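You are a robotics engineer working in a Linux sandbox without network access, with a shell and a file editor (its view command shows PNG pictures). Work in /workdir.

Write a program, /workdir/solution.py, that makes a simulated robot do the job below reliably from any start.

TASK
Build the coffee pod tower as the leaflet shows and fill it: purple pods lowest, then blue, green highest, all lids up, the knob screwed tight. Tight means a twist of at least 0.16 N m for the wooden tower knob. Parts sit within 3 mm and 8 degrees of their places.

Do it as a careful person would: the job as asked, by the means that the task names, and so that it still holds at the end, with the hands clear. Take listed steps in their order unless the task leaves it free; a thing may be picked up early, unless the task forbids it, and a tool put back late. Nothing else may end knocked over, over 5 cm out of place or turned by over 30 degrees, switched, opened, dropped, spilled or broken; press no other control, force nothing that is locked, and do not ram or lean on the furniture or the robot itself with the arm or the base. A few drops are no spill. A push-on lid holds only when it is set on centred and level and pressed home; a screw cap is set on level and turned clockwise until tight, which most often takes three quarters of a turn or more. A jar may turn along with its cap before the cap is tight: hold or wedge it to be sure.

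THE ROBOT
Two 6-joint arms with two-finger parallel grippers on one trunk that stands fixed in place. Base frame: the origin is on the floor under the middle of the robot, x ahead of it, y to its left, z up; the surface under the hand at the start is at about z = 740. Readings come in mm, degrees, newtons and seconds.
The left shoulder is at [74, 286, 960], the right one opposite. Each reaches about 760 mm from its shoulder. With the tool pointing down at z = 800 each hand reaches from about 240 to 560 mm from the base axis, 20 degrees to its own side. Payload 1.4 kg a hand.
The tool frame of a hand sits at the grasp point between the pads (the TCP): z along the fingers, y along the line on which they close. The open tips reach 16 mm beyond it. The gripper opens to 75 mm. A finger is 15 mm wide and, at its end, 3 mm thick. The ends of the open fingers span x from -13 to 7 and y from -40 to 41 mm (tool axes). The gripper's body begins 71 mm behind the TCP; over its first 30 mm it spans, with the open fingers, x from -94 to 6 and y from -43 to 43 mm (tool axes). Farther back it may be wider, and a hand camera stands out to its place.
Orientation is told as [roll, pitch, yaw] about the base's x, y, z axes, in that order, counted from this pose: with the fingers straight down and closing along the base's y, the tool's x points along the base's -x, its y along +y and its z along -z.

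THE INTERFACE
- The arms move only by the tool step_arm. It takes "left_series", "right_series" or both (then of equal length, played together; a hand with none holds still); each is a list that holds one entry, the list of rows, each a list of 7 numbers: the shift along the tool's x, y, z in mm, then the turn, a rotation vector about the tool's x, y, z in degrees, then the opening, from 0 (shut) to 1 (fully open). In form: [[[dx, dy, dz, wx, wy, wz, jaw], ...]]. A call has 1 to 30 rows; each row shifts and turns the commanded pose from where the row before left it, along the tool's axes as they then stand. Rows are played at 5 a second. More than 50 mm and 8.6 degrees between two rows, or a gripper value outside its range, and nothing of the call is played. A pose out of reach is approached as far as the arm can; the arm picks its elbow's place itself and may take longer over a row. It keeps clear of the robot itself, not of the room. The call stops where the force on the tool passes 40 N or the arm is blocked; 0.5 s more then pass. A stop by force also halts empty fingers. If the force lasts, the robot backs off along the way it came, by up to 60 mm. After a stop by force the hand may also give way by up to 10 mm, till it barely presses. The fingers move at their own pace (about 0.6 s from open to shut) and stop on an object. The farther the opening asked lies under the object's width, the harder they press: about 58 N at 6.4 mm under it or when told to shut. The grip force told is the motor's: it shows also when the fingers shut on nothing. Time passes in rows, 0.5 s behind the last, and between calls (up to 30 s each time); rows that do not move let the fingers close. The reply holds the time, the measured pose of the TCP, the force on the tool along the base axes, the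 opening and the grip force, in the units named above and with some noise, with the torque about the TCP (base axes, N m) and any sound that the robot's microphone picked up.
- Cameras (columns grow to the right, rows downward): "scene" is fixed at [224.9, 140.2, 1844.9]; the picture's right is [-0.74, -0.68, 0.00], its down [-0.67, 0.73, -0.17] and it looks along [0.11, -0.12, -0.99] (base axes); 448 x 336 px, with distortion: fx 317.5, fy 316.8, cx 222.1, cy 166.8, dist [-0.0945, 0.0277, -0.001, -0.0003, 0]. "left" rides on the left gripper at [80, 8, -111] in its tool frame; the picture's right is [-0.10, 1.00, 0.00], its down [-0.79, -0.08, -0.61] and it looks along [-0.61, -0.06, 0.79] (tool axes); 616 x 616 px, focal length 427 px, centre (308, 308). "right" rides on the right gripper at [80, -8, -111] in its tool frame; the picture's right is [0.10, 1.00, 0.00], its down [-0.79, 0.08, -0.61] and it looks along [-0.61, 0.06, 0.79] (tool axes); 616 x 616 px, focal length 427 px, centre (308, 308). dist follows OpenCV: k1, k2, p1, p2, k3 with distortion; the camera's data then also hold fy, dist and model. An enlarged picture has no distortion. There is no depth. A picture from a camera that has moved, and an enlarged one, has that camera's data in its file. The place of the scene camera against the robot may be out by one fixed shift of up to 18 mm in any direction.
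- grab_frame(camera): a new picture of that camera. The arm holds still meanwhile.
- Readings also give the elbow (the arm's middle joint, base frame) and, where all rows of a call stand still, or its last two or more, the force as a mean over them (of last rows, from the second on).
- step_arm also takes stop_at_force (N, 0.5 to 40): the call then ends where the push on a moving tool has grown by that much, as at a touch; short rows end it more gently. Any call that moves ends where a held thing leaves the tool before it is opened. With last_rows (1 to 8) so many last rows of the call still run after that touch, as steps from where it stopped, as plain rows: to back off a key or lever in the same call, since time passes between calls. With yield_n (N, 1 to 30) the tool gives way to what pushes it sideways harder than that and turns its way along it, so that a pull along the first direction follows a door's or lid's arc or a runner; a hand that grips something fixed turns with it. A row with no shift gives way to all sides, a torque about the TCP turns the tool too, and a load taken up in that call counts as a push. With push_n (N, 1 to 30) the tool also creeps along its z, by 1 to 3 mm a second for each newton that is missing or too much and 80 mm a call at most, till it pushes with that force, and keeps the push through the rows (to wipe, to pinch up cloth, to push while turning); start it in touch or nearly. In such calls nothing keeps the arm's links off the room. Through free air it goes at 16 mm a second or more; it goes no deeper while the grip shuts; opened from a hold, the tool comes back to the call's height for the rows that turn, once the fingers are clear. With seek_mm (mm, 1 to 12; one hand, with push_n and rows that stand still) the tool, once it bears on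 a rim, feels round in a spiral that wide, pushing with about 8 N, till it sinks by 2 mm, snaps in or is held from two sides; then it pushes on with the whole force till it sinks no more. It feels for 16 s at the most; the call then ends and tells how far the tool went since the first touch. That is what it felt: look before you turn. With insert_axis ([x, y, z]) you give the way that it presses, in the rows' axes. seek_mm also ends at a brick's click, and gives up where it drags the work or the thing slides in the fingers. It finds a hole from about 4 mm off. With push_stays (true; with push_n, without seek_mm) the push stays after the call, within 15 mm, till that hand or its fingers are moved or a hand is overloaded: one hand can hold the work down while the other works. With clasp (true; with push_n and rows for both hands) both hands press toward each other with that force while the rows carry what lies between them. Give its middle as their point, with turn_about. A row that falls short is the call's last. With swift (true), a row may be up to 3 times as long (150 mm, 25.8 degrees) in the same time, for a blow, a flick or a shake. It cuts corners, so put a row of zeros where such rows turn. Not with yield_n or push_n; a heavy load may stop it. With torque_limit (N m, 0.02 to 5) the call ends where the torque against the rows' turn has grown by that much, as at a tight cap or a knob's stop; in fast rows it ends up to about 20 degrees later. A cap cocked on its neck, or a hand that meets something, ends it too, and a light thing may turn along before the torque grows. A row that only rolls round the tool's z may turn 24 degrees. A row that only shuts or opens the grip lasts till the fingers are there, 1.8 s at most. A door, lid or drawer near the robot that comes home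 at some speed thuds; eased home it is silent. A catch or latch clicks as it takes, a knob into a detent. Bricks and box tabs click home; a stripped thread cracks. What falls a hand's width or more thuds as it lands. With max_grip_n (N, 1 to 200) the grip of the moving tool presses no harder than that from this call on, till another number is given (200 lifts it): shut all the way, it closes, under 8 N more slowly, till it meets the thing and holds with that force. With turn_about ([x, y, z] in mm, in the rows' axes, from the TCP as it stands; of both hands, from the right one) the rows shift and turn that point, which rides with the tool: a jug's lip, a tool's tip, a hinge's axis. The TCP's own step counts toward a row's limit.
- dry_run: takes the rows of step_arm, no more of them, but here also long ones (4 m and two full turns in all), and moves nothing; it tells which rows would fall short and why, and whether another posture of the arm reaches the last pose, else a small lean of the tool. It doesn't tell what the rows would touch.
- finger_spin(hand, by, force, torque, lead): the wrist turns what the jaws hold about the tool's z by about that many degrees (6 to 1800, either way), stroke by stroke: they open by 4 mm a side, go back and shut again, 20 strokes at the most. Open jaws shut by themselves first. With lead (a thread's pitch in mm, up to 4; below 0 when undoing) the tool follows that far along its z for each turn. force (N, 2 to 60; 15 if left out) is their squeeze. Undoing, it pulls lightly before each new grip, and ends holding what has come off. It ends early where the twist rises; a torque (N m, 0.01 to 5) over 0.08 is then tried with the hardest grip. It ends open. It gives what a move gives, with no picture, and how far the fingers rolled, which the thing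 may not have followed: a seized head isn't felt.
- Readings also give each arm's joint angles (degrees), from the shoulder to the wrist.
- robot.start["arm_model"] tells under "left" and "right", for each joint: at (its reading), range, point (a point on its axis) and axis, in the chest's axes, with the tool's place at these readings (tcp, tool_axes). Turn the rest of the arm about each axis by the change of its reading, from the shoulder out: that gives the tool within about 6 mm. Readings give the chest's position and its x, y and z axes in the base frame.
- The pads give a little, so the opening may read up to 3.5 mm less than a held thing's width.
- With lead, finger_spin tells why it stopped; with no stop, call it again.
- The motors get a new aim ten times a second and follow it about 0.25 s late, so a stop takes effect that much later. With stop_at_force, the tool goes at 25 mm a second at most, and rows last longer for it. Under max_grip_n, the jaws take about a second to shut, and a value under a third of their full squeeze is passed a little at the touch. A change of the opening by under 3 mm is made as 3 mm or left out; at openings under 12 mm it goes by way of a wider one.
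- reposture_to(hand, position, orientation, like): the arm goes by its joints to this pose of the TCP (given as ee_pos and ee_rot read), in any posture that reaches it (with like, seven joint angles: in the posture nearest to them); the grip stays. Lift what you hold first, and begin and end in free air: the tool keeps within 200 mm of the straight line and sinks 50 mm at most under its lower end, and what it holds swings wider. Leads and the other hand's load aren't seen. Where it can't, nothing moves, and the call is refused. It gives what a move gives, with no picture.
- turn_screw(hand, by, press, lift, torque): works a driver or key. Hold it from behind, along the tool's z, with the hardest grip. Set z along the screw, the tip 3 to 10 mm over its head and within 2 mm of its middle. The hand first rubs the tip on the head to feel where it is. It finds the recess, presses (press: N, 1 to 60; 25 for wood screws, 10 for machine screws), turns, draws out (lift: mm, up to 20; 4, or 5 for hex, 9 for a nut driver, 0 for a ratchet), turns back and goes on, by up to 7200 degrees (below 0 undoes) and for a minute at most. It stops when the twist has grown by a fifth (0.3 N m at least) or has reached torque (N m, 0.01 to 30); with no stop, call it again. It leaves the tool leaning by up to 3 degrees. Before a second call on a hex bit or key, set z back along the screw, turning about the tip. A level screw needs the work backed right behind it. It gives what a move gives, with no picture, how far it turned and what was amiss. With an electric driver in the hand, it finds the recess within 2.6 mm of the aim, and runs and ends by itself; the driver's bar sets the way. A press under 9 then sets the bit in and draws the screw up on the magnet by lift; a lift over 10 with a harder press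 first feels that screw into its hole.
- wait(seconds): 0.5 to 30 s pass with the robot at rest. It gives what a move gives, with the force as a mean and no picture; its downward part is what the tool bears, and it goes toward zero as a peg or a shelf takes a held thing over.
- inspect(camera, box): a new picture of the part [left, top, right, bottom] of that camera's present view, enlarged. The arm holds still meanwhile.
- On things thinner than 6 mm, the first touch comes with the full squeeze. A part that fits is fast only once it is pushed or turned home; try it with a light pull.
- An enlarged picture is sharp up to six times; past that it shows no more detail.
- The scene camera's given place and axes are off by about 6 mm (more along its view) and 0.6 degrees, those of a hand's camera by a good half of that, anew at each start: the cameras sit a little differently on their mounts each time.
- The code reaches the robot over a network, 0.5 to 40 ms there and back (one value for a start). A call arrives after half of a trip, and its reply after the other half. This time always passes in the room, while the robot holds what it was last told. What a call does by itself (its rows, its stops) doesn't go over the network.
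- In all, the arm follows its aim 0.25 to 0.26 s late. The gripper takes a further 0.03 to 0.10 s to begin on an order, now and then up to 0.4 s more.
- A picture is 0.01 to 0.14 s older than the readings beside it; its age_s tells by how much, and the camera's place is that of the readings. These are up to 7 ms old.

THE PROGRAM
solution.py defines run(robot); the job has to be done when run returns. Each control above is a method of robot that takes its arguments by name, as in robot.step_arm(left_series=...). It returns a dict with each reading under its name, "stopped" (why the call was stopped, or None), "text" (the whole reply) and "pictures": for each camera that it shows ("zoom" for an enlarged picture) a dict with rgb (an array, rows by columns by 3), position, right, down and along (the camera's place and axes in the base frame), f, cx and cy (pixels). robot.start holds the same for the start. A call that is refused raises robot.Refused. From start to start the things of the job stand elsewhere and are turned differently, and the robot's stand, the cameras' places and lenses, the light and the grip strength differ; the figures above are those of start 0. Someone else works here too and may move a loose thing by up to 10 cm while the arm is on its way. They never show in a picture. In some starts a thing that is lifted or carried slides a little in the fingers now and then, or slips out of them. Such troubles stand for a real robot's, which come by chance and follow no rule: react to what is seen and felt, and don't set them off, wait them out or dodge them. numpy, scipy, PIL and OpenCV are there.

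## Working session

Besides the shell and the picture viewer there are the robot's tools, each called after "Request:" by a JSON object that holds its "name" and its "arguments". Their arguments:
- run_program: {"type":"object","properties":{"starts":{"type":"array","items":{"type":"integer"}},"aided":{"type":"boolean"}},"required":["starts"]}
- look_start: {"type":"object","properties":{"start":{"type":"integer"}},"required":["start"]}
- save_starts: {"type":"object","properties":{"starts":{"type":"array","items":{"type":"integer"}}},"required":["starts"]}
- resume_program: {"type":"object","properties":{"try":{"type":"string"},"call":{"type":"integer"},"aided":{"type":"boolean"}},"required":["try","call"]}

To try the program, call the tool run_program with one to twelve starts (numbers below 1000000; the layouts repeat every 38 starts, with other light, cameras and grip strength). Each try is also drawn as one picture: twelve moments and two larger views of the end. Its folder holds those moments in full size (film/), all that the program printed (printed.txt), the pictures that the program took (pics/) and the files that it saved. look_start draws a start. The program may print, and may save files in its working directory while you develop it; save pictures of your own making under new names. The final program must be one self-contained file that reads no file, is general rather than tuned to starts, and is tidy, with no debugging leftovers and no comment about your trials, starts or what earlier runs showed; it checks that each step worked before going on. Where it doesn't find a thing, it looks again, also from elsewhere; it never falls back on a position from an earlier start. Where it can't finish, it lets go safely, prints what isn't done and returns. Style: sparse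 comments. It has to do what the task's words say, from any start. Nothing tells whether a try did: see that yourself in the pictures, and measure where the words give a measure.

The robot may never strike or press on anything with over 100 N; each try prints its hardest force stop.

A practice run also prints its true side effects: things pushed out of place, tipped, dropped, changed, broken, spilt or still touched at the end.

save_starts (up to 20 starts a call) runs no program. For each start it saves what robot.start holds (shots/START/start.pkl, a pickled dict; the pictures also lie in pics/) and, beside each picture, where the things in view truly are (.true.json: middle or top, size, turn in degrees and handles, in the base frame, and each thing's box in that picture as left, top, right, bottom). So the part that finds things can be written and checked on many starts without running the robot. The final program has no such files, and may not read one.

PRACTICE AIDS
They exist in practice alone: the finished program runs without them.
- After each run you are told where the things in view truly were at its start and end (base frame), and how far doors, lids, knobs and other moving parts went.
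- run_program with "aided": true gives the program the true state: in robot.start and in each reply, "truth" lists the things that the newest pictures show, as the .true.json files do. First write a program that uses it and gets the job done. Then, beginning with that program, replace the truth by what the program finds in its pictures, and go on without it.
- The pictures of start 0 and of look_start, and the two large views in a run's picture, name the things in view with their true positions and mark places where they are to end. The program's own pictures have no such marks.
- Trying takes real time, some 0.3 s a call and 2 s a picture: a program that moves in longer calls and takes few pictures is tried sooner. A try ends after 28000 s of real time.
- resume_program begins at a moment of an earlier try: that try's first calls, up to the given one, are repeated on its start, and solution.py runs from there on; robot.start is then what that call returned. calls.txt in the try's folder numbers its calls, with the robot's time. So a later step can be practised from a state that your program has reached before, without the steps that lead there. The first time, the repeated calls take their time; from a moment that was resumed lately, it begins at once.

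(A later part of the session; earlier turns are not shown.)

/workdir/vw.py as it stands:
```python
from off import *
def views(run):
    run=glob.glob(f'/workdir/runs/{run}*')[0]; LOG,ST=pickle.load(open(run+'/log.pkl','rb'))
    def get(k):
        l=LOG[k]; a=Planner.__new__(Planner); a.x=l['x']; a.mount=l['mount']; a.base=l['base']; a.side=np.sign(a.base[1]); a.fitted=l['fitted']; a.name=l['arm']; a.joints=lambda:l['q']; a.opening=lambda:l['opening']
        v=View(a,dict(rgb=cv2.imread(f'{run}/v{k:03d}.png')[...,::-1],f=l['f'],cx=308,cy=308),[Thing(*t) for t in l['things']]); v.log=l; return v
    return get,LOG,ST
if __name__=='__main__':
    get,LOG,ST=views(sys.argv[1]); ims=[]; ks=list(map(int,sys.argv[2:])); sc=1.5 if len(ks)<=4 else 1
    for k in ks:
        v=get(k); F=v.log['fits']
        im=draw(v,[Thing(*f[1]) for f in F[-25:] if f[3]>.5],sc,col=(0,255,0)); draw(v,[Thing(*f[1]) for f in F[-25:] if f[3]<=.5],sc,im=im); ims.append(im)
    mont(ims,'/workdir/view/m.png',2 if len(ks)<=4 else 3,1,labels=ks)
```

```bash
cd /workdir && cat runs/021_start1/printed.txt | head -40; sed -n 200,470p runs/021_start1/spy.txt | cut -c1-200
```

```text
Trying again: the foot is not where it was
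Trying again: the tier is not where it was
Trying again: the tier is not in its place
Trying again: the tier is not in its place
Trying again: the tier is not in its place
Trying again: the tier did not go down
Trying again: the tier did not go down
Trying again: the tier did not go down
Trying again: the tier is not in its place
Trying again: no tier is to be found
Trying again: no tier is to be found
Trying again: no tier is to be found
Trying again: no tier is to be found
Trying again: no tier is to be found
Trying again: no tier is to be found
Not finished (it failed too often)
calls 1236 views 262 time 1564.5 cpu 168 tower 1
147 step_arm r rows 1 [ 0.2 -1.1  0.  -0.  -0.   0.2] jaw 0.00  t 268.8 F [0.8, -0.8, 0.1] T -0.02 open 49.3 13.8 p [511.2 -41.5 813.2] 
## > exact (right, <green pod [514. -40. 744.] lean 0.0 yaw -0.1>, False)
148 step_arm r rows 1 [0. 0. 0. 0. 0. 0.] jaw 0.00  t 269.6 F [1.1, -0.1, -0.5] T 0.02 open 49.3 14.1 p [511.2 -41.4 813.2] 
149 grab_frame l rows 0  jaw 0.00 {'camera': 'right'}
## view 40 [ 29.8 520.5 814.3   0.2 -20.2]
##    follow <green pod [515.1 -40.3 773.7] lean 0.6 yaw -20.1> moved [ 1.5 -0.  -0.2] seen 0.84 share 0.71
## < exact ([510.4 -41.5 783.5], R)
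## > lower (right, <green pod [514. -40. 744.] lean 0.0 yaw -0.1>, [510.4 -41.5 783.5], R)
150 step_arm r rows 1 [ 0.9  0.3 -0.5 -0.5  0.3  0.1] jaw 0.00  t 270.4 F [-1.1, -0.3, 0.1] T -0.01 open 49.3 14.1 p [510.2 -41.4 813. ] 
## > sink ([510.4 -41.5 796.5], R)
151 step_arm r rows 1 [ 2.4  0.   6.1  0.  -0.   0.1] jaw 0.00  t 271.1 F [-0.2, -1.0, 0.5] T 0.02 open 49.3 14.2 p [510.4 -41.8 809.6] 
152 step_arm r rows 1 [ 1.9  0.2  4.9 -0.   0.   0.1] jaw 0.00  t 271.8 F [3.7, 2.7, -0.3] T 0.03 open 49.3 14.0 p [511.1 -42.2 804.9] 
153 step_arm r rows 1 [ 1.4  0.5  3.1 -0.   0.1 -0.1] jaw 0.00  t 272.5 F [0.4, 0.0, 0.1] T 0.01 open 49.3 14.5 p [510.2 -42.4 801.3] 
154 step_arm r rows 1 [ 0.6  0.4  2.4 -0.   0.  -0.1] jaw 0.00  t 273.2 F [-0.9, 0.0, -0.2] T -0.01 open 49.3 14.4 p [510.2 -41.7 798.9] 
155 step_arm r rows 1 [ 0.8  0.1  2.4 -0.   0.  -0.1] jaw 0.00  t 274.0 F [2.9, 1.7, 0.2] T 0.01 open 49.3 13.9 p [510.5 -42.5 796.2] 
## < sink -0.24
156 step_arm r rows 1 [-0.2  0.5  0.  -0.  -0.  -0.1] jaw 0.00  t 274.7 F [1.2, 0.8, -0.1] T -0.02 open 49.3 14.3 p [510.1 -41.8 794.7] 
## > sink ([510.4 -41.5 783. ], R)
157 step_arm r rows 1 [ 1.5  0.2  4.4 -0.   0.   0.1] jaw 0.00  t 275.4 F [2.2, 1.6, -0.2] T 0.01 open 49.3 14.6 p [509.8 -41.5 790.6] 
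158 step_arm r rows 1 [ 0.9 -0.1  2.9  0.1 -0.   0.1] jaw 0.00  t 276.1 F [-0.5, -0.7, 0.7] T -0.01 open 49.3 14.0 p [509.5 -41.6 787.3] 
159 step_arm r rows 1 [ 0.5 -0.1  2.4  0.  -0.2  0.1] jaw 0.00  t 276.8 F [-1.4, -1.4, -0.8] T 0.0 open 49.3 14.4 p [510.3 -41.4 784.4] 
160 step_arm r rows 1 [ 0.9 -0.   2.3  0.1 -0.1  0.1] jaw 0.00  t 277.6 F [0.0, 0.3, 1.5] T 0.01 open 49.3 13.9 p [511.7 -40.6 783.3] 
161 step_arm r rows 1 [-0.5 -0.  -1.3  0.   0.  -0. ] jaw 0.00  t 278.3 F [1.9, 1.1, -0.2] T 0.02 open 49.3 13.8 p [511.4 -40.2 783.4] 
## < sink 0.34
## < lower True
162 step_arm r rows 2 [0. 0. 0. 0. 0. 0.] jaw 0.85  t 279.4 F [-0.7, -1.2, 0.5] T 0.01 open 64.2 0.0 p [511.  -40.4 783.4] 
163 step_arm r rows 2 [-11.9  -0.6 -29.2   0.    0.   -0. ] jaw 0.85  t 280.3 F [4.9, 3.2, -0.5] T -0.02 open 64.2 0.2 p [509.  -42.6 807.2] 
## < put <green pod [514. -40. 744.] lean 0.0 yaw -0.1>
## > search (foot)
164 step_arm r rows 25 [ 292.7 -436.8 -239.6    8.9   25.3   93.1] jaw 0.85  t 286.2 F [2.9, -2.7, 1.0] T 0.05 open 64.2 0.2 p [ 144.8 -482.  1007.9] 
165 step_arm l rows 19 [-128.1 -528.6  173.9   22.5  -14.6   87.5] jaw 1.00  t 290.6 F [-1.4, 1.1, 0.6] T 0.0 open 75.0 0.1 p [444.7 113.5 895.3] 
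166 step_arm l rows 1 [0. 0. 0. 0. 0. 0.] jaw 1.00  t 291.3 F [-0.8, 0.4, 0.1] T -0.02 open 75.0 0.1 p [445.1 113.  895.3] 
167 grab_frame l rows 0  jaw 0.00 {'camera': 'left'}
## view 41 [-25.8 429.4 894.    1.3 -20. ]
##    follow <foot [519.1  90.4 739.2] lean 0.1 yaw -0.2> moved [ 0.1 -0.3  0. ] seen 1.00 share 0.87
## > carry_foot (<foot [519.1  90.4 739.2] lean 0.1 yaw -0.2>)
168 step_arm l rows 2 [0. 0. 0. 0. 0. 0.] jaw 0.59 {'max_grip_n': 200} t 293.1 F [-1.0, 1.0, -0.8] T 0.01 open 44.0 0.0 p [445.3 113.4 895.4] 
169 step_arm l rows 2 [-10.6   9.1  -9.5   0.2  -5.1   0.4] jaw 0.59  t 294.0 F [1.3, -1.0, 0.5] T 0.01 open 44.0 0.1 p [454.8 119.5 902.5] 
170 step_arm l rows 1 [0. 0. 0. 0. 0. 0.] jaw 0.59  t 294.7 F [1.4, -0.9, 0.6] T 0.05 open 44.0 0.1 p [454.8 119.5 902.4] 
171 grab_frame l rows 0  jaw 0.00 {'camera': 'left'}
## view 42 [-24.5 434.9 905.    0.  -25. ]
##    follow <foot [519.   91.  739.5] lean 0.1 yaw -0.2> moved [-0.1  0.7  0.3] seen 0.91 share 0.87
172 step_arm l rows 6 [-34.   -0.1  18.7   0.7 -15.2   0.8] jaw 0.59  t 296.8 F [1.9, -1.0, 1.0] T 0.02 open 44.0 0.2 p [490.9 102.5 902.4] 
173 step_arm l rows 1 [-1.1  0.6 -1.1  0.  -0.3 -0. ] jaw 0.59  t 297.5 F [0.3, -0.5, -0.3] T 0.03 open 44.0 0.1 p [491.1 103.7 903.4] 
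174 step_arm l rows 3 [-22.1   0.1  20.4   0.   -0.1   0. ] jaw 0.59  t 298.6 F [-1.7, 0.4, -0.3] T 0.04 open 44.0 0.1 p [518.4  91.1 907.1] 
175 step_arm l rows 2 [0. 0. 0. 0. 0. 0.] jaw 0.00 {'max_grip_n': 200} t 300.0 F [-0.7, -0.6, 0.1] T 0.13 open 12.4 57.6 p [518.3  91.3 907.6] 
176 step_arm l rows 2 [0. 0. 0. 0. 0. 0.] jaw 0.00 {'max_grip_n': 200} t 300.9 F [-0.6, -0.8, 0.0] T 0.1 open 12.4 56.8 p [518.3  91.3 907.6] 
177 step_arm l rows 5 [-24.   -2.6 -25.1  -0.    0.    0. ] jaw 0.00  t 302.4 F [-4.3, 2.2, -10.5] T 0.01 open 9.9 57.3 p [501.1 100.3 910.5] 
178 step_arm l rows 1 [-19.4  -1.8  -6.2   0.3  -3.    0.2] jaw 0.00  t 303.1 F [3.2, -0.7, -10.8] T -0.02 open 9.9 56.8 p [503.7  99.7 912.7] 
179 step_arm l rows 1 [-17.9  -2.2  -6.3   0.3  -3.4   0.3] jaw 0.00  t 303.9 F [5.0, -1.6, -8.7] T -0.05 open 9.9 57.0 p [503.   97.3 913.9] 
180 step_arm l rows 1 [-17.6  -0.7  -5.8   0.1  -3.2   0.1] jaw 0.00  t 304.6 F [-4.3, 1.6, -14.5] T -0.04 open 9.9 57.3 p [506.5  97.  915. ] 
181 step_arm l rows 1 [-16.   -1.4  -6.1   0.1  -2.8   0.1] jaw 0.00  t 305.4 F [-1.8, 0.3, -15.6] T -0.02 open 9.9 56.9 p [510.   95.4 918.9] 
182 step_arm l rows 5 [ 13.6 -18.5 -35.7   1.7  -1.9   1. ] jaw 0.00  t 306.9 F [2.6, -0.7, -12.2] T 0.0 open 9.9 57.1 p [467.9  99.1 933. ] 
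183 step_arm l rows 5 [ 18.7 -20.1 -30.8   2.1  -1.    1.3] jaw 0.00  t 308.4 F [5.5, -2.6, -13.5] T -0.05 open 9.9 56.5 p [427.3 100.2 938.6] 
184 step_arm l rows 5 [ 21.4 -21.6 -29.9   2.5  -0.4   1.4] jaw 0.00  t 309.9 F [1.3, -0.3, -12.3] T -0.04 open 9.9 57.4 p [386.7 102.2 941.1] 
185 step_arm l rows 5 [ 22.8 -24.2 -29.5   3.    0.    1.6] jaw 0.00  t 311.4 F [6.5, -2.5, -12.4] T -0.09 open 9.9 57.2 p [344.7 105.5 941.8] 
186 step_arm l rows 1 [ 0.3 -0.1  1.6  0.1  0.2  0.1] jaw 0.00  t 312.1 F [-0.3, -0.1, -12.7] T -0.02 open 9.9 57.1 p [344.4 105.  941.2] 
187 step_arm l rows 1 [ 0.   0.   1.4 -0.1  0.2  0. ] jaw 0.00  t 312.9 F [2.0, -1.5, -12.1] T -0.09 open 9.9 57.2 p [344.1 104.6 940.8] 
188 step_arm l rows 1 [-0.2  0.5  1.3 -0.   0.2 -0.1] jaw 0.00  t 313.6 F [-2.0, 1.5, -12.3] T -0.02 open 9.9 56.8 p [344.2 104.7 940.1] 
189 step_arm l rows 5 [11.3  1.   8.5  0.  -0.  -0. ] jaw 0.00  t 315.1 F [-1.0, -0.6, -12.4] T 0.0 open 9.9 56.9 p [345.5 104.4 929.1] 
190 step_arm l rows 5 [11.3  1.   8.6  0.  -0.  -0. ] jaw 0.00  t 316.6 F [0.2, 0.0, -10.1] T -0.01 open 9.9 56.7 p [346.3 103.5 917.4] 
191 step_arm l rows 3 [23.5  1.6  5.4 -0.2  3.3 -0.2] jaw 0.00  t 317.7 F [-0.1, 0.1, -3.5] T 0.02 open 9.9 56.7 p [346.8 103.3 915.9] 
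192 step_arm l rows 1 [35.5  2.2  1.1 -0.5  6.6 -0.4] jaw 0.00  t 318.6 F [-1.9, 0.9, -3.1] T 0.01 open 9.9 56.6 p [346.6 102.4 914.1] 
193 step_arm l rows 1 [34.9  2.2  1.5 -0.5  6.6 -0.4] jaw 0.00  t 319.3 F [1.1, -0.9, 4.2] T -0.03 open 9.9 57.1 p [346.4 102.7 912.7] 
194 step_arm l rows 2 [0. 0. 0. 0. 0. 0.] jaw 0.59  t 320.4 F [0.5, -0.8, 0.6] T -0.02 open 44.0 0.0 p [345.4 102.9 907.4] 
195 step_arm l rows 1 [-0.7 -0.9  0.8  0.1  0.   0.1] jaw 0.59  t 321.1 F [0.1, 0.4, -0.7] T 0.0 open 44.0 0.1 p [345.1 103.  905.1] 
196 step_arm l rows 5 [ 57.3   0.6 -38.6  -0.7  15.3  -0.9] jaw 0.59  t 322.7 F [2.9, -1.3, -0.4] T 0.03 open 44.0 0.0 p [288.9 141.9 903. ] 
## > search (foot)
197 step_arm l rows 4 [ -9.9 -13.7 -48.4  -0.6  15.3  -0.9] jaw 0.59  t 324.1 F [-0.7, 1.1, -1.0] T -0.02 open 44.0 0.0 p [274.6 139.3 956.3] 
198 step_arm l rows 1 [0. 0. 0. 0. 0. 0.] jaw 0.59  t 324.8 F [-1.4, 1.4, -0.2] T 0.01 open 44.0 0.1 p [274.6 139.3 956.2] 
199 grab_frame l rows 0  jaw 0.00 {'camera': 'left'}
## view 43 [-36.7 269.1 957.7   2.1 -10. ]
##    follow <foot [349.1 100.8 741.2] lean 0.1 yaw -0.2> moved [ 2.7 -1.9  1.2] seen 0.98 share 0.10
## > search (foot)
200 step_arm l rows 6 [ 19.9  52.3 -59.1   4.3  -0.1  29.6] jaw 0.59  t 327.0 F [-2.0, 0.1, -2.9] T 0.04 open 44.0 0.1 p [ 288.3  200.9 1006. ] 
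201 step_arm l rows 1 [0. 0. 0. 0. 0. 0.] jaw 0.59  t 327.7 F [-0.2, -0.8, -0.5] T 0.0 open 44.0 0.1 p [ 288.4  200.7 1006. ] 
202 grab_frame l rows 0  jaw 0.00 {'camera': 'left'}
## view 44 [ -23.4  249.  1008.3  -41.2  -10. ]
203 step_arm l rows 6 [-36.9 -46.2  60.8  -4.3   0.  -29.5] jaw 0.59  t 330.0 F [0.4, -0.7, 0.2] T -0.04 open 44.0 0.1 p [284.5 131.4 960.6] 
204 step_arm l rows 1 [0. 0. 0. 0. 0. 0.] jaw 0.59  t 330.7 F [-1.0, 0.2, 0.1] T -0.02 open 44.0 0.0 p [284.7 131.6 960.5] 
205 grab_frame l rows 0  jaw 0.00 {'camera': 'left'}
## view 45 [-36.7 281.4 959.3   2.  -10. ]
##    follow <foot [355.2  94.  740.6] lean 0.0 yaw 0.0> moved [-1.1 -1.2 -1.1] seen 1.00 share 0.95
## > feel_post (<foot [355.2  94.  740.6] lean 0.0 yaw 0.0>)
206 step_arm l rows 2 [0. 0. 0. 0. 0. 0.] jaw 0.59 {'max_grip_n': 200} t 332.1 F [0.4, 0.2, 0.2] T -0.04 open 44.0 0.0 p [284.7 131.6 960.5] 
207 step_arm l rows 4 [  6.4  12.3  50.7   0.7 -15.2   1.1] jaw 0.59  t 333.4 F [0.6, -0.6, 2.4] T 0.06 open 44.0 0.1 p [297.7 133.4 904.4] 
208 step_arm l rows 1 [0. 0. 0. 0. 0. 0.] jaw 0.59  t 334.1 F [-0.1, -0.3, 0.9] T 0.02 open 44.0 0.0 p [297.7 133.2 904.6] 
209 grab_frame l rows 0  jaw 0.00 {'camera': 'left'}
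## view 46 [-34.9 290.1 905.    0.  -25. ]
##    follow <foot [355.2  95.5 741.2] lean 0.0 yaw 0.0> moved [0.  1.4 0.6] seen 0.88 share 0.92
210 step_arm l rows 6 [-33.7   0.5  18.5   0.6 -15.2   0.7] jaw 0.59  t 336.3 F [2.6, -1.7, 1.2] T -0.07 open 44.0 0.1 p [329.4 112.4 904.7] 
211 step_arm l rows 3 [-22.1   0.1  20.4   0.   -0.1   0. ] jaw 0.59  t 337.4 F [-3.0, 1.6, -0.8] T 0.0 open 44.0 0.1 p [353.4  96.8 903.9] 
212 step_arm l rows 1 [-0.9  0.   0.8  0.1 -0.1 -0. ] jaw 0.59  t 338.1 F [0.3, -0.8, -0.7] T 0.02 open 44.0 0.1 p [354.   96.1 903.9] 
213 step_arm l rows 1 [-0.5  0.1  0.5 -0.1 -0.1  0.1] jaw 0.59  t 338.8 F [-0.3, -0.5, -0.2] T -0.01 open 44.0 0.1 p [354.5  95.4 903.6] 
214 step_arm l rows 10 [ 1.1  1.6 -1.8 20.8  0.8 25.3] jaw 0.59  t 341.4 F [-1.2, 0.9, -1.5] T 0.02 open 44.0 0.1 p [356.   95.1 904.2] 
215 step_arm l rows 1 [ 0.3 -0.3 -0.2  0.1  0.3 -0.1] jaw 0.59  t 342.1 F [-0.1, -0.5, 0.1] T 0.05 open 44.0 0.1 p [356.7  94.7 904.5] 
216 step_arm l rows 1 [ 0.5 -0.6 -0.5 -0.   0.1 -0.1] jaw 0.59  t 342.8 F [0.0, -0.3, -1.4] T -0.01 open 44.0 0.1 p [356.2  95.2 904.5] 
217 step_arm l rows 1 [ 0.3 -0.5 -0.2  0.1 -0.  -0. ] jaw 0.59  t 343.5 F [0.4, 0.9, -0.5] T 0.06 open 44.0 0.1 p [355.8  94.8 904.4] 
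218 step_arm l rows 1 [ 0.3 -0.2 -0.3 -0.1 -0.1 -0. ] jaw 0.59  t 344.2 F [0.5, -0.2, 0.3] T 0.02 open 44.0 0.1 p [355.7  94.9 904.5] 
219 step_arm l rows 2 [0. 0. 0. 0. 0. 0.] jaw 0.00 {'max_grip_n': 15} t 347.3 F [0.5, -0.1, -0.2] T 0.05 open 13.6 16.0 p [355.   95.2 904. ] 
220 step_arm l rows 2 [0. 0. 0. 0. 0. 0.] jaw 0.00 {'max_grip_n': 15} t 348.2 F [0.1, -0.4, -0.3] T 0.07 open 13.6 15.9 p [355.   95.2 904. ] 
221 step_arm l rows 2 [0. 0. 0. 0. 0. 0.] jaw 0.40  t 349.3 F [-0.6, -0.2, 0.2] T 0.0 open 29.8 0.1 p [354.9  95.  904. ] 
222 step_arm l rows 7 [ -0.8  -0.7   1.1 -13.9  -0.5 -16.7] jaw 0.40  t 351.2 F [0.1, 0.4, -0.3] T -0.02 open 29.8 0.1 p [354.2  95.8 903.2] 
223 step_arm l rows 1 [-0.4  0.3  0.3 -0.1 -0.2  0.1] jaw 0.40  t 352.0 F [0.7, -1.0, -0.8] T -0.01 open 29.8 0.1 p [354.   95.6 903.3] 
224 step_arm l rows 1 [-0.4  0.4  0.3 -0.1 -0.2  0.1] jaw 0.40  t 352.7 F [-0.1, 0.0, 0.0] T 0.02 open 29.8 0.0 p [355.2  95.6 903.3] 
225 step_arm l rows 2 [0. 0. 0. 0. 0. 0.] jaw 0.00 {'max_grip_n': 15} t 355.5 F [0.8, 1.1, 0.4] T 0.09 open 11.5 17.1 p [355.2  94.5 903.7] 
226 step_arm l rows 2 [0. 0. 0. 0. 0. 0.] jaw 0.00 {'max_grip_n': 15} t 356.4 F [0.3, -0.1, -0.4] T 0.06 open 11.5 17.1 p [355.2  94.5 903.7] 
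227 step_arm l rows 2 [0. 0. 0. 0. 0. 0.] jaw 0.40  t 357.5 F [1.1, 0.9, -0.9] T -0.01 open 30.4 0.1 p [355.   94.5 903.7] 
228 step_arm l rows 7 [  0.   -0.9   1.9 -13.9  -0.4 -17.2] jaw 0.40  t 359.4 F [-1.6, 2.0, -1.5] T -0.05 open 30.4 0.0 p [355.6  96.  903.5] 
229 step_arm l rows 2 [0. 0. 0. 0. 0. 0.] jaw 0.00 {'max_grip_n': 15} t 362.0 F [1.8, 0.0, 0.3] T -0.12 open 11.5 13.7 p [355.2  95.2 903.6] 
230 step_arm l rows 2 [0. 0. 0. 0. 0. 0.] jaw 0.00 {'max_grip_n': 15} t 362.9 F [0.6, 0.5, -0.3] T -0.11 open 11.5 13.8 p [355.2  95.2 903.5] 
231 step_arm l rows 2 [0. 0. 0. 0. 0. 0.] jaw 0.40  t 364.0 F [1.1, -0.2, 0.3] T -0.01 open 30.4 0.0 p [355.3  95.4 903.5] 
232 step_arm l rows 7 [  1.3  -0.4   2.6 -14.1  -0.2 -17.4] jaw 0.40  t 365.9 F [0.5, 0.1, -0.5] T -0.01 open 30.4 0.1 p [355.8  95.9 904.5] 
233 step_arm l rows 2 [0. 0. 0. 0. 0. 0.] jaw 0.00 {'max_grip_n': 15} t 368.0 F [0.4, -0.2, 0.7] T -0.04 open 13.6 16.1 p [355.8  95.1 904.7] 
234 step_arm l rows 2 [0. 0. 0. 0. 0. 0.] jaw 0.00 {'max_grip_n': 15} t 368.9 F [0.2, -0.3, 0.1] T -0.04 open 13.6 16.0 p [355.8  95.1 904.7] 
235 step_arm l rows 2 [0. 0. 0. 0. 0. 0.] jaw 0.40  t 370.0 F [0.2, -0.8, 0.3] T 0.01 open 29.8 0.1 p [355.7  95.7 904.2] 
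236 step_arm l rows 2 [0. 0. 0. 0. 0. 0.] jaw 0.59  t 371.1 F [0.3, -0.1, 0.9] T 0.0 open 43.7 0.0 p [355.7  95.7 904.2] 
237 step_arm l rows 11 [-1.5  0.9 -3.6 21.1  0.4 26. ] jaw 0.59  t 373.9 F [1.4, -1.4, 0.9] T 0.11 open 43.7 0.2 p [356.3  95.2 902.3] 
238 step_arm l rows 5 [ 57.2   0.7 -38.5  -0.7  15.3  -0.8] jaw 0.59  t 375.4 F [1.2, 0.2, -0.7] T 0.03 open 43.7 0.0 p [298.4 135.5 901.3] 
239 step_arm l rows 1 [0. 0. 0. 0. 0. 0.] jaw 0.59  t 376.1 F [0.5, -0.5, -0.4] T 0.0 open 43.7 0.1 p [298.4 135.4 901.3] 
240 grab_frame l rows 0  jaw 0.00 {'camera': 'left'}
## view 47 [-34.7 289.3 905.    0.  -25. ]
##    follow <foot [355.3  95.5 741. ] lean 0.0 yaw 55.0> moved [ 0.1  0.  -0.2] seen 0.89 share 0.92
## STATE 1 ('g', ('tier',)) cpu 90
## > add (tier)
## > search (tier)
## > take (plan(6.8 left <tier [361.  285.6 744.3] lean 0.1 yaw -2.0> [-10.7 267.2 763.1  38.7 -40. ]))
241 step_arm l rows 2 [0. 0. 0. 0. 0. 0.] jaw 0.75 {'max_grip_n': 200} t 378.2 F [0.2, 0.0, -0.5] T 0.0 open 55.8 0.1 p [297.7 135.6 901.1] 
242 step_arm l rows 12 [ -2.6 165.2  68.4 -12.2  13.2 -30.5] jaw 0.75  t 381.2 F [0.4, 0.1, 1.5] T -0.02 open 55.8 0.1 p [358.6 275.5 833.8] 
243 step_arm l rows 1 [0. 0. 0. 0. 0. 0.] jaw 0.75  t 381.9 F [0.0, 0.2, 0.3] T 0.01 open 55.8 0.1 p [358.6 275.5 833.8] 
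244 grab_frame l rows 0  jaw 0.00 {'camera': 'left'}
## view 48 [ -4.7 297.4 832.    1.9 -10. ]
245 step_arm l rows 7 [ 44.2 -19.2  -0.3 -11.  -29.5 -27.1] jaw 0.75  t 384.1 F [0.7, -0.2, 0.4] T -0.04 open 55.8 0.0 p [322.6 250.1 812.4] 
246 step_arm l rows 1 [0. 0. 0. 0. 0. 0.] jaw 0.75  t 384.8 F [0.7, 0.4, -1.0] T 0.01 open 55.8 0.0 p [322.6 250.2 812.3] 
247 grab_frame l rows 0  jaw 0.00 {'camera': 'left'}
## view 49 [-10.7 266.8 812.9  38.8 -40. ]
##    follow <tier [361.4 288.4 742.2] lean 0.2 yaw -4.6> moved [ 0.8  2.9 -1.9] seen 0.99 share 0.07
## ! take Trouble('the tier is not where it was')
## ! add Trouble('the tier is not where it was')
## > add (tier)
## > search (tier)
248 step_arm l rows 17 [-43.9  38.3 -69.1  23.2  40.3  68.7] jaw 0.75  t 388.9 F [-3.9, -0.2, -0.8] T 0.05 open 55.8 0.1 p [339.6 294.2 900.7] 
249 step_arm l rows 1 [0. 0. 0. 0. 0. 0.] jaw 0.75  t 389.6 F [-0.3, 0.7, -1.0] T -0.02 open 55.8 0.1 p [339.6 294.1 900.8] 
250 grab_frame l rows 0  jaw 0.00 {'camera': 'left'}
## view 50 [ -1.1 279.1 901.8 -46.6  -0. ]
##    follow <washer [423.8 431.3 742.9] lean 0.2 yaw -0.2> moved [ 0.1 -1.3 -0.1] seen 0.60 share 0.17
## > take (plan(6.4 left <tier [533.7 280.  743.3] lean 0.0 yaw -1.7> [  2.3 437.9 762.1 -34.  -40. ]))
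251 step_arm l rows 2 [0. 0. 0. 0. 0. 0.] jaw 0.75 {'max_grip_n': 200} t 391.2 F [-0.1, 0.8, -0.1] T -0.01 open 55.8 0.1 p [339.6 294.1 900.8] 
252 step_arm l rows 9 [-168.3   61.6   89.5   -3.8  -10.7  -44.5] jaw 0.75  t 393.6 F [-2.7, -0.1, 0.4] T 0.01 open 55.8 0.0 p [530.5 268.8 834.1] 
253 step_arm l rows 1 [0. 0. 0. 0. 0. 0.] jaw 0.75  t 394.3 F [-2.3, -0.5, -0.4] T 0.0 open 55.8 0.1 p [530.6 268.8 834.2] 
254 grab_frame l rows 0  jaw 0.00 {'camera': 'left'}
## view 51 [ -3.6 470.1 831.    1.2 -10. ]
255 step_arm l rows 7 [ 42.9  41.1 -11.7  12.9 -29.7  28.1] jaw 0.75  t 396.3 F [1.5, 0.3, -0.3] T 0.03 open 55.8 0.1 p [496.7 316.6 809.4] 
256 step_arm l rows 1 [0. 0. 0. 0. 0. 0.] jaw 0.75  t 397.0 F [1.1, 0.9, -0.2] T 0.02 open 55.8 0.1 p [496.7 316.7 809.3] 
257 grab_frame l rows 0  jaw 0.00 {'camera': 'left'}
## view 52 [  2.3 436.8 811.7 -34.  -40. ]
##    follow <green pod [ 599.2 -178.3  744.1] lean 0.7 yaw -0.2> moved [-0.5 -1.2  0.8] seen 0.53 share 0.00
258 step_arm l rows 1 [ 0.8 -0.4 -1.7  0.1  0.   0.1] jaw 0.75  t 397.9 F [0.3, 0.3, -0.4] T 0.03 open 55.8 0.0 p [493.9 317.  809.8] 
## > sink ([494.5 318.  762.4], R)
259 step_arm l rows 3 [13.1  1.2 13.3 -0.  -0.3  0.2] jaw 0.75  t 399.0 F [-1.8, 0.2, 1.2] T 0.07 open 55.8 0.1 p [496.3 319.2 796.1] 
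260 step_arm l rows 2 [ 9.7 -0.5  9.3  0.1  0.1 -0.2] jaw 0.75  t 400.0 F [-0.9, 0.0, 1.1] T -0.02 open 55.8 0.2 p [495.7 318.5 782.8] 
261 step_arm l rows 2 [ 5.9 -0.2  5.6  0.1  0.1 -0.1] jaw 0.75  t 400.9 F [0.3, -0.4, 0.6] T 0.02 open 55.8 0.1 p [495.1 318.9 774.2] 
262 step_arm l rows 1 [ 3.3 -0.3  3.4  0.   0.1 -0.1] jaw 0.75  t 401.6 F [-2.1, -1.6, 1.1] T 0.03 open 55.8 0.1 p [494.8 318.7 769.3] 
263 step_arm l rows 1 [ 1.9 -0.3  2.   0.1  0.1 -0.1] jaw 0.75  t 402.3 F [-3.4, -1.1, 1.2] T -0.02 open 55.8 0.0 p [493.3 317.4 765.3] 
264 step_arm l rows 1 [ 1.4  0.7  2.  -0.1 -0.1 -0. ] jaw 0.75  t 403.0 F [0.1, 0.5, 0.7] T -0.02 open 55.8 0.1 p [494.5 318.3 763.6] 
265 step_arm l rows 1 [ 1.7  0.   1.8 -0.  -0.   0.2] jaw 0.75  t 403.7 F [0.0, -0.1, 0.7] T -0.01 open 55.8 0.1 p [495.5 317.2 762.1] 
## < sink -0.32
266 step_arm l rows 2 [0. 0. 0. 0. 0. 0.] jaw 0.00 {'max_grip_n': 200} t 405.4 F [-1.1, -0.2, 1.0] T 0.03 open 45.6 56.9 p [495.6 317.3 762.3] 
267 step_arm l rows 2 [0. 0. 0. 0. 0. 0.] jaw 0.00 {'max_grip_n': 200} t 406.3 F [-0.9, -0.2, 1.0] T 0.0 open 45.6 56.9 p [495.6 317.3 762.2] 
268 step_arm l rows 4 [-36.6  -2.2 -37.7   0.    0.1  -0. ] jaw 0.00  t 407.6 F [1.6, 0.5, -3.1] T 0.03 open 45.6 56.6 p [487.2 317.9 803.7] 
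## > put (left, (<tier [355.3  95.5 756. ] lean 0.0 yaw 55.0>), True)
269 step_arm l rows 16 [-135.1 -232.7 -121.9   23.3    0.6   23.7] jaw 0.00  t 411.5 F [0.9, 0.6, -0.4] T 0.02 open 45.6 56.6 p [345.3 147.4 996.8] 
270 step_arm l rows 1 [-2.9 -0.1 -1.7  0.1 -0.5  0.3] jaw 0.00  t 412.2 F [-0.1, -0.2, -2.2] T -0.02 open 45.6 57.0 p [344.1 146.9 997. ] 
271 step_arm l rows 1 [-2.8  0.6 -1.6 -0.  -0.5  0.2] jaw 0.00  t 412.9 F [-1.9, 0.9, -2.3] T 0.0 open 45.6 57.3 p [ 344.2  146.1 1000.6] 
272 step_arm l rows 1 [-1.1  0.8 -0.4 -0.2 -0.2  0.1] jaw 0.00  t 413.7 F [-0.2, 0.3, -1.1] T 0.08 open 45.6 57.1 p [ 345.8  146.8 1002.5] 
## > exact (left, <tier [355.3  95.5 756. ] lean 0.0 yaw 55.0>, True)
273 step_arm l rows 1 [0. 0. 0. 0. 0. 0.] jaw 0.00  t 414.4 F [0.1, -0.5, -1.5] T 0.01 open 45.6 56.8 p [ 345.5  146.6 1002.6] 
274 grab_frame l rows 0  jaw 0.00 {'camera': 'left'}
## view 53 [ -28.3  325.2 1002.4  -36.8  -40.2]
##    follow <tier [354.1  97.6 984.1] lean 0.1 yaw -36.9> moved [-0.4  1.3  0. ] seen 0.67 share 0.33
## < exact ([345.  144.2 774.5], R)
## > lower (left, <tier [355.3  95.5 756. ] lean 0.0 yaw 55.0>, [344.5 144.7 774.5], R)
275 step_arm l rows 1 [-0.4 -2.2  0.3 -1.2  0.  -1.3] jaw 0.00  t 415.2 F [2.5, 0.1, 0.6] T -0.06 open 45.6 57.6 p [ 345.2  145.3 1004.2] 
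## > sink ([344.5 144.7 984.5], R)
276 step_arm l rows 1 [ 5.5 -0.2  5.7  0.   0.1 -0. ] jaw 0.00  t 415.9 F [2.0, -0.2, 0.8] T -0.03 open 45.6 57.3 p [344.  145.1 997.1] 
277 step_arm l rows 1 [ 3.4  0.2  3.8 -0.1 -0.  -0. ] jaw 0.00  t 416.6 F [2.5, -0.3, 1.1] T 0.03 open 45.6 56.8 p [344.1 144.8 992.3] 
278 step_arm l rows 1 [ 2.1  0.2  2.3 -0.1  0.  -0.1] jaw 0.00  t 417.3 F [2.6, 0.2, 1.8] T -0.08 open 45.6 57.2 p [344.7 145.5 989.9] 
279 step_arm l rows 1 [ 1.5 -0.3  2.   0.  -0.  -0. ] jaw 0.00  t 418.1 F [0.0, -0.9, -0.4] T 0.0 open 45.6 57.7 p [344.5 143.4 987.5] 
280 step_arm l rows 1 [ 2.1  0.4  1.4 -0.   0.1 -0.2] jaw 0.00  t 418.8 F [4.0, -0.4, 0.1] T -0.05 open 45.6 57.2 p [343.9 144.1 984.6] 
## < sink 0.15
281 step_arm l rows 1 [ 0.1  0.5 -0.1  0.  -0.  -0. ] jaw 0.00  t 419.5 F [-1.7, -0.2, -1.2] T 0.0 open 45.6 57.0 p [344.3 145.  984. ] 
## > sink ([344.5 144.7 970.5], R)
282 step_arm l rows 1 [ 3.7  0.2  4.   0.  -0.  -0. ] jaw 0.00  t 420.2 F [0.2, 1.2, -1.0] T 0.02 open 45.6 56.7 p [344.9 144.5 980.4] 
283 step_arm l rows 1 [ 2.9 -0.   2.7  0.1  0.1 -0.1] jaw 0.00  t 420.9 F [-1.6, 0.4, -1.3] T -0.02 open 45.6 57.2 p [343.4 143.9 975.8] 
284 step_arm l rows 1 [ 1.8  0.8  1.7  0.   0.  -0.1] jaw 0.00  t 421.6 F [-0.4, 0.3, 0.2] T -0.01 open 45.6 56.9 p [345.4 144.4 973.6] 
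285 step_arm l rows 1 [ 2.  -0.3  1.6  0.1  0.  -0. ] jaw 0.00  t 422.3 F [0.5, -0.4, -0.2] T -0.01 open 45.6 57.4 p [344.3 144.8 970.5] 
## < sink 0.01
286 step_arm l rows 1 [-0. -0. -0.  0.  0. -0.] jaw 0.00  t 423.1 F [0.4, 0.3, -0.2] T -0.01 open 45.6 57.1 p [344.3 144.8 970.4] 
## > sink ([344.5 144.7 935.5], R, 6, True)
287 step_arm l rows 1 [4.2 0.2 4.3 0.  0.  0.1] jaw 0.00  t 423.8 F [0.3, -0.4, 1.3] T 0.01 open 45.6 56.5 p [345.5 145.  965.3] 
288 step_arm l rows 1 [4.2 0.2 4.3 0.1 0.1 0.1] jaw 0.00  t 424.5 F [-0.9, 0.7, 3.2] T -0.06 open 45.6 57.1 p [344.5 144.  962.2] 
289 step_arm l rows 1 [4.2 0.2 4.3 0.  0.  0.1] jaw 0.00  t 425.2 F [-2.0, 2.5, 5.3] T -0.06 open 45.6 57.5 p [344.2 144.2 959.7] 
290 step_arm l rows 1 [ 4.2  0.3  4.3 -0.   0.1  0. ] jaw 0.00  t 425.9 F [-2.6, 5.0, 6.0] T -0.09 open 45.6 57.7 p [344.  144.6 955.3] 
291 step_arm l rows 1 [4.2 0.3 4.4 0.  0.4 0. ] jaw 0.00  t 426.6 F [-3.3, 5.9, 6.3] T -0.14 open 45.9 57.2 p [344.3 144.7 952.1] 
292 step_arm l rows 1 [ 4.2  0.3  4.5 -0.   0.4 -0.1] jaw 0.00  t 427.3 F [-3.4, 5.4, 8.8] T -0.08 open 45.6 57.3 p [344.5 144.7 948.3] 
293 step_arm l rows 1 [ 3.6  0.2  3.9 -0.   0.3  0. ] jaw 0.00  t 428.1 F [-6.7, 7.2, 8.4] T -0.07 open 45.6 56.4 p [344.8 144.9 947.3] 
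294 step_arm l rows 1 [ 3.3  0.2  3.5  0.   0.1 -0. ] jaw 0.00  t 428.9 F [-4.7, 7.2, 13.9] T -0.08 open 45.6 56.4 p [345.1 144.5 946.6] 
295 step_arm l rows 1 [-5.6 -0.4 -6.   0.   0.  -0. ] jaw 0.00  t 429.6 F [-4.0, 4.6, 6.2] T -0.01 open 45.6 56.8 p [344.9 144.5 947.3] 
## < sink 11.12
296 step_arm l rows 2 [ 0.3 -3.7 -0.5 -2.5 -0.1 -3. ] jaw 0.00  t 430.5 F [-3.1, 6.0, 8.1] T -0.12 open 45.6 56.7 p [342.3 143.8 946.9] 
## > sink ([341.1 143.8 935.5], R, 6, True)
297 step_arm l rows 1 [ 3.1  0.2  3.4 -0.2  0.2  0.1] jaw 0.00  t 431.2 F [-3.2, 6.4, 11.6] T -0.07 open 45.6 56.5 p [342.5 143.5 945.9] 
298 step_arm l rows 1 [ 2.8  0.2  3.2 -0.1  0.3 -0.1] jaw 0.00  t 431.9 F [-4.3, 8.3, 13.6] T -0.09 open 45.6 56.5 p [342.5 143.2 945. ] 
299 step_arm l rows 1 [ 2.6  0.2  2.9 -0.   0.1  0. ] jaw 0.00  t 432.6 F [-5.0, 8.3, 14.8] T -0.09 open 45.6 57.2 p [342.7 142.8 944. ] 
300 step_arm l rows 1 [ 2.3  0.2  2.6 -0.   0.1  0. ] jaw 0.00  t 433.3 F [-5.2, 9.6, 16.9] T -0.09 open 45.6 56.9 p [343.  142.6 942.9] 
301 step_arm l rows 1 [-4.7 -0.3 -5.3  0.   0.  -0. ] jaw 0.00  t 434.1 F [-3.9, 7.2, 10.9] T -0.09 open 45.6 56.7 p [343.1 142.7 943.4] 
## < sink 7.43
302 step_arm l rows 5 [-0.7  7.3  1.2  5.   0.2  6. ] jaw 0.00  t 435.6 F [-4.6, 5.6, 10.8] T -0.02 open 45.6 56.8 p [349.5 143.4 943.2] 
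## > sink ([347.9 145.3 935.5], R, 6, True)
303 step_arm l rows 1 [2.1 0.2 2.5 0.2 0.6 0.4] jaw 0.00  t 436.3 F [-4.4, 7.1, 11.8] T -0.1 open 45.6 56.7 p [350.5 143.5 942.8] 
304 step_arm l rows 1 [2.  0.2 2.3 0.1 0.3 0.2] jaw 0.00  t 437.0 F [-4.4, 8.2, 12.4] T -0.09 open 45.6 56.7 p [350.7 143.4 942.3] 
305 step_arm l rows 1 [1.8 0.1 2.1 0.  0.  0. ] jaw 0.00  t 437.7 F [-4.6, 8.0, 14.8] T -0.15 open 45.6 56.2 p [351.1 143.3 941.3] 
306 step_arm l rows 1 [1.7 0.1 1.9 0.  0.  0. ] jaw 0.00  t 438.4 F [-6.0, 7.3, 14.5] T -0.16 open 45.6 56.0 p [351.4 143.1 940.8] 
307 step_arm l rows 1 [1.7 0.1 1.9 0.  0.1 0. ] jaw 0.00  t 439.1 F [-4.8, 9.3, 16.0] T -0.19 open 45.6 56.9 p [351.6 142.7 940.4] 
308 step_arm l rows 1 [ 1.7  0.1  2.   0.   0.1 -0. ] jaw 0.00  t 439.8 F [-4.1, 8.9, 19.7] T -0.24 open 45.6 56.6 p [352.1 142.7 939.5] 
309 step_arm l rows 1 [-5.1 -0.4 -5.9  0.   0.  -0. ] jaw 0.00  t 440.5 F [-5.4, 7.0, 11.9] T -0.09 open 45.6 56.2 p [352.1 142.6 940.3] 
## < sink 4.06
310 step_arm l rows 6 [  0.8 -10.9  -1.5  -7.6  -0.2  -9.1] jaw 0.00  t 442.3 F [-4.3, 7.5, 14.8] T -0.1 open 45.6 56.2 p [343.  140.8 940.5] 
## > sink ([337.8 142.8 935.5], R, 6, True)
311 step_arm l rows 1 [ 1.6  0.1  2.  -0.   0.2 -0.3] jaw 0.00  t 443.0 F [-4.8, 9.2, 16.3] T -0.12 open 45.6 56.1 p [342.6 140.7 939.6] 
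312 step_arm l rows 1 [1.7 0.1 2.  0.2 0.1 0.1] jaw 0.00  t 443.8 F [-7.4, 9.4, 14.8] T -0.11 open 45.6 55.8 p [342.8 140.4 939.1] 
313 step_arm l rows 1 [1.7 0.2 2.  0.1 0.2 0. ] jaw 0.00  t 444.5 F [-5.8, 10.3, 17.9] T -0.19 open 45.6 55.7 p [343.6 140.1 938. ] 
314 step_arm l rows 1 [ 1.6  0.1  2.   0.   0.1 -0. ] jaw 0.00  t 445.2 F [-6.5, 10.8, 20.7] T -0.17 open 45.6 55.5 p [344.1 139.9 937.5] 
315 step_arm l rows 1 [ 1.6  0.2  2.   0.   0.1 -0. ] jaw 0.00  t 445.9 F [-8.0, 9.7, 15.8] T -0.13 open 45.6 54.8 p [344.4 139.6 934.1] 
## < sink -1.38
## > sink ([337.8 142.8 774. ], R, 20, True)
316 step_arm l rows 3 [13.   1.2 16.2  0.   0.2  0. ] jaw 0.00  t 447.1 F [-10.7, 14.6, 26.8] T -0.36 open 45.3 54.9 p [348.7 134.5 931.9] 
317 step_arm l rows 1 [ -8.3  -0.8 -10.3   0.    0.   -0. ] jaw 0.00  t 447.8 F [-6.8, 11.0, 16.9] T -0.17 open 45.3 54.9 p [352.5 137.  932.9] 
## < sink 157.90
## < lower True
318 step_arm l rows 2 [0. 0. 0. 0. 0. 0.] jaw 0.75  t 448.9 F [-6.5, 11.7, 17.2] T -0.16 open 56.1 0.1 p [357.8 140.6 933.2] 
319 step_arm l rows 5 [-70.5  -6.2 -86.9   0.    0.   -0. ] jaw 0.75  t 450.4 F [-1.7, 0.0, -2.3] T 0.03 open 56.4 0.1 p [ 337.9  144.7 1006. ] 
## < put <tier [355.3  95.5 756. ] lean 0.0 yaw 55.0>
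## > confirm (left, <tier [355.3  95.5 756. ] lean 0.0 yaw 55.0>)
320 step_arm l rows 6 [ 75.5 -43.   63.  -10.3  17.  -20.2] jaw 0.75  t 452.2 F [-0.6, 0.8, -0.1] T -0.02 open 56.4 0.0 p [288.7 129.2 923. ] 
321 step_arm l rows 1 [0. 0. 0. 0. 0. 0.] jaw 0.75  t 452.9 F [0.2, -0.4, 0.4] T 0.0 open 56.4 0.0 p [288.5 129.1 923. ] 
322 grab_frame l rows 0  jaw 0.00 {'camera': 'left'}
## view 54 [-36.7 284.1 922.8   2.  -20. ]
##    follow <tier [356.7  98.  753.6] lean 0.2 yaw 53.3> moved [ 1.4  2.5 -2.4] seen 0.95 share 0.20
##    follow <tier [356.6  97.5 757.1] lean 0.2 yaw 51.7> moved [ 1.3  2.  -4.9] seen 0.94 share 0.09
##    follow <tier [356.   96.  766.3] lean 0.1 yaw 52.4> moved [ 0.7  0.5 -1.7] seen 0.95 share 0.05
##    follow <tier [355.3  93.5 774.6] lean 0.0 yaw 58.1> moved [ 0.  -2.   0.6] seen 0.95 share 0.06
##    follow <tier [355.   93.8 780.6] lean 0.1 yaw 56.4> moved [-0.3 -1.7  0.6] seen 0.94 share 0.07
##    follow <tier [356.6  95.7 787.3] lean 0.2 yaw 56.8> moved [1.3 0.2 1.3] seen 0.90 share 0.08
##    follow <tier [357.5  94.1 789.1] lean 0.1 yaw 54.8> moved [ 2.3 -1.4 -2.9] seen 0.88 share 0.12
##    follow <tier [358.   93.9 794.9] lean 0.1 yaw 54.9> moved [ 2.8 -1.6 -3.1] seen 0.91 share 0.07
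##    follow <tier [356.8  95.1 802.3] lean 0.2 yaw 53.5> moved [ 1.5 -0.4 -1.7] seen 0.92 share 0.11
##    follow <tier [358.1  93.4 805.2] lean 0.3 yaw 54.4> moved [ 2.9 -2.1 -4.8] seen 0.87 share 0.07
##    follow <tier [355.3  93.3 814. ] lean 0.2 yaw 54.4> moved [ 0.  -2.2 -2. ] seen 0.87 share 0.09
##    follow <tier [352.4  95.7 825.5] lean 0.1 yaw 53.2> moved [-2.9  0.2  3.5] seen 0.84 share 0.00
##    follow <tier [350.8  97.1 831. ] lean 0.2 yaw 55.4> moved [-4.5  1.6  3. ] seen 0.85 share 0.00
##    follow <tier [356.7  94.7 830.4] lean 0.3 yaw 57.4> moved [ 1.5 -0.9 -3.6] seen 0.83 share 0.00
##    follow <tier [354.5  96.8 839.1] lean 0.2 yaw 53.5> moved [-0.8  1.3 -0.9] seen 0.83 share 0.00
##    follow <tier [356.4  94.4 845.1] lean 0.6 yaw 53.9> moved [ 1.2 -1.1 -0.9] seen 0.81 share 0.00
##    follow <tier [356.   94.7 851.2] lean 0.1 yaw 56.4> moved [ 0.7 -0.8 -0.8] seen 0.79 share 0.00
##    follow <tier [354.3  95.7 858.2] lean 0.4 yaw 53.5> moved [-1.   0.2  0.2] seen 0.77 share 0.00
##    follow <tier [354.8  95.6 864.7] lean 0.1 yaw 54.1> moved [-0.5  0.1  0.7] seen 0.75 share 0.00
##    follow <tier [354.9  96.2 870.4] lean 0.2 yaw 53.8> moved [-0.4  0.7  0.4] seen 0.73 share 0.00
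##    follow <tier [358.3  94.3 873.8] lean 0.2 yaw 56.6> moved [ 3.  -1.2 -2.2] seen 0.70 share 0.00
##    follow <tier [360.3  95.  878.4] lean 0.2 yaw 54.7> moved [ 5.  -0.5 -3.6] seen 0.63 share 0.00
##    follow <tier [353.4  95.7 889.7] lean 0.5 yaw 54.3> moved [-1.9  0.2  1.7] seen 0.63 share 0.08
```

```bash
cd /workdir && python vw.py 021 47 48 49 50 && echo ok
```

```text
ok
```

```bash
cd /workdir && python -c "
import cv2
a=cv2.imread('runs/021_start1/v053.png');b=cv2.imread('runs/021_start1/v052.png')
import numpy as np
cv2.imwrite('view/m.png',cv2.resize(np.hstack([a,b]),None,fx=1.4,fy=1.4,interpolation=cv2.INTER_CUBIC))"
```

```text
(no output)
```

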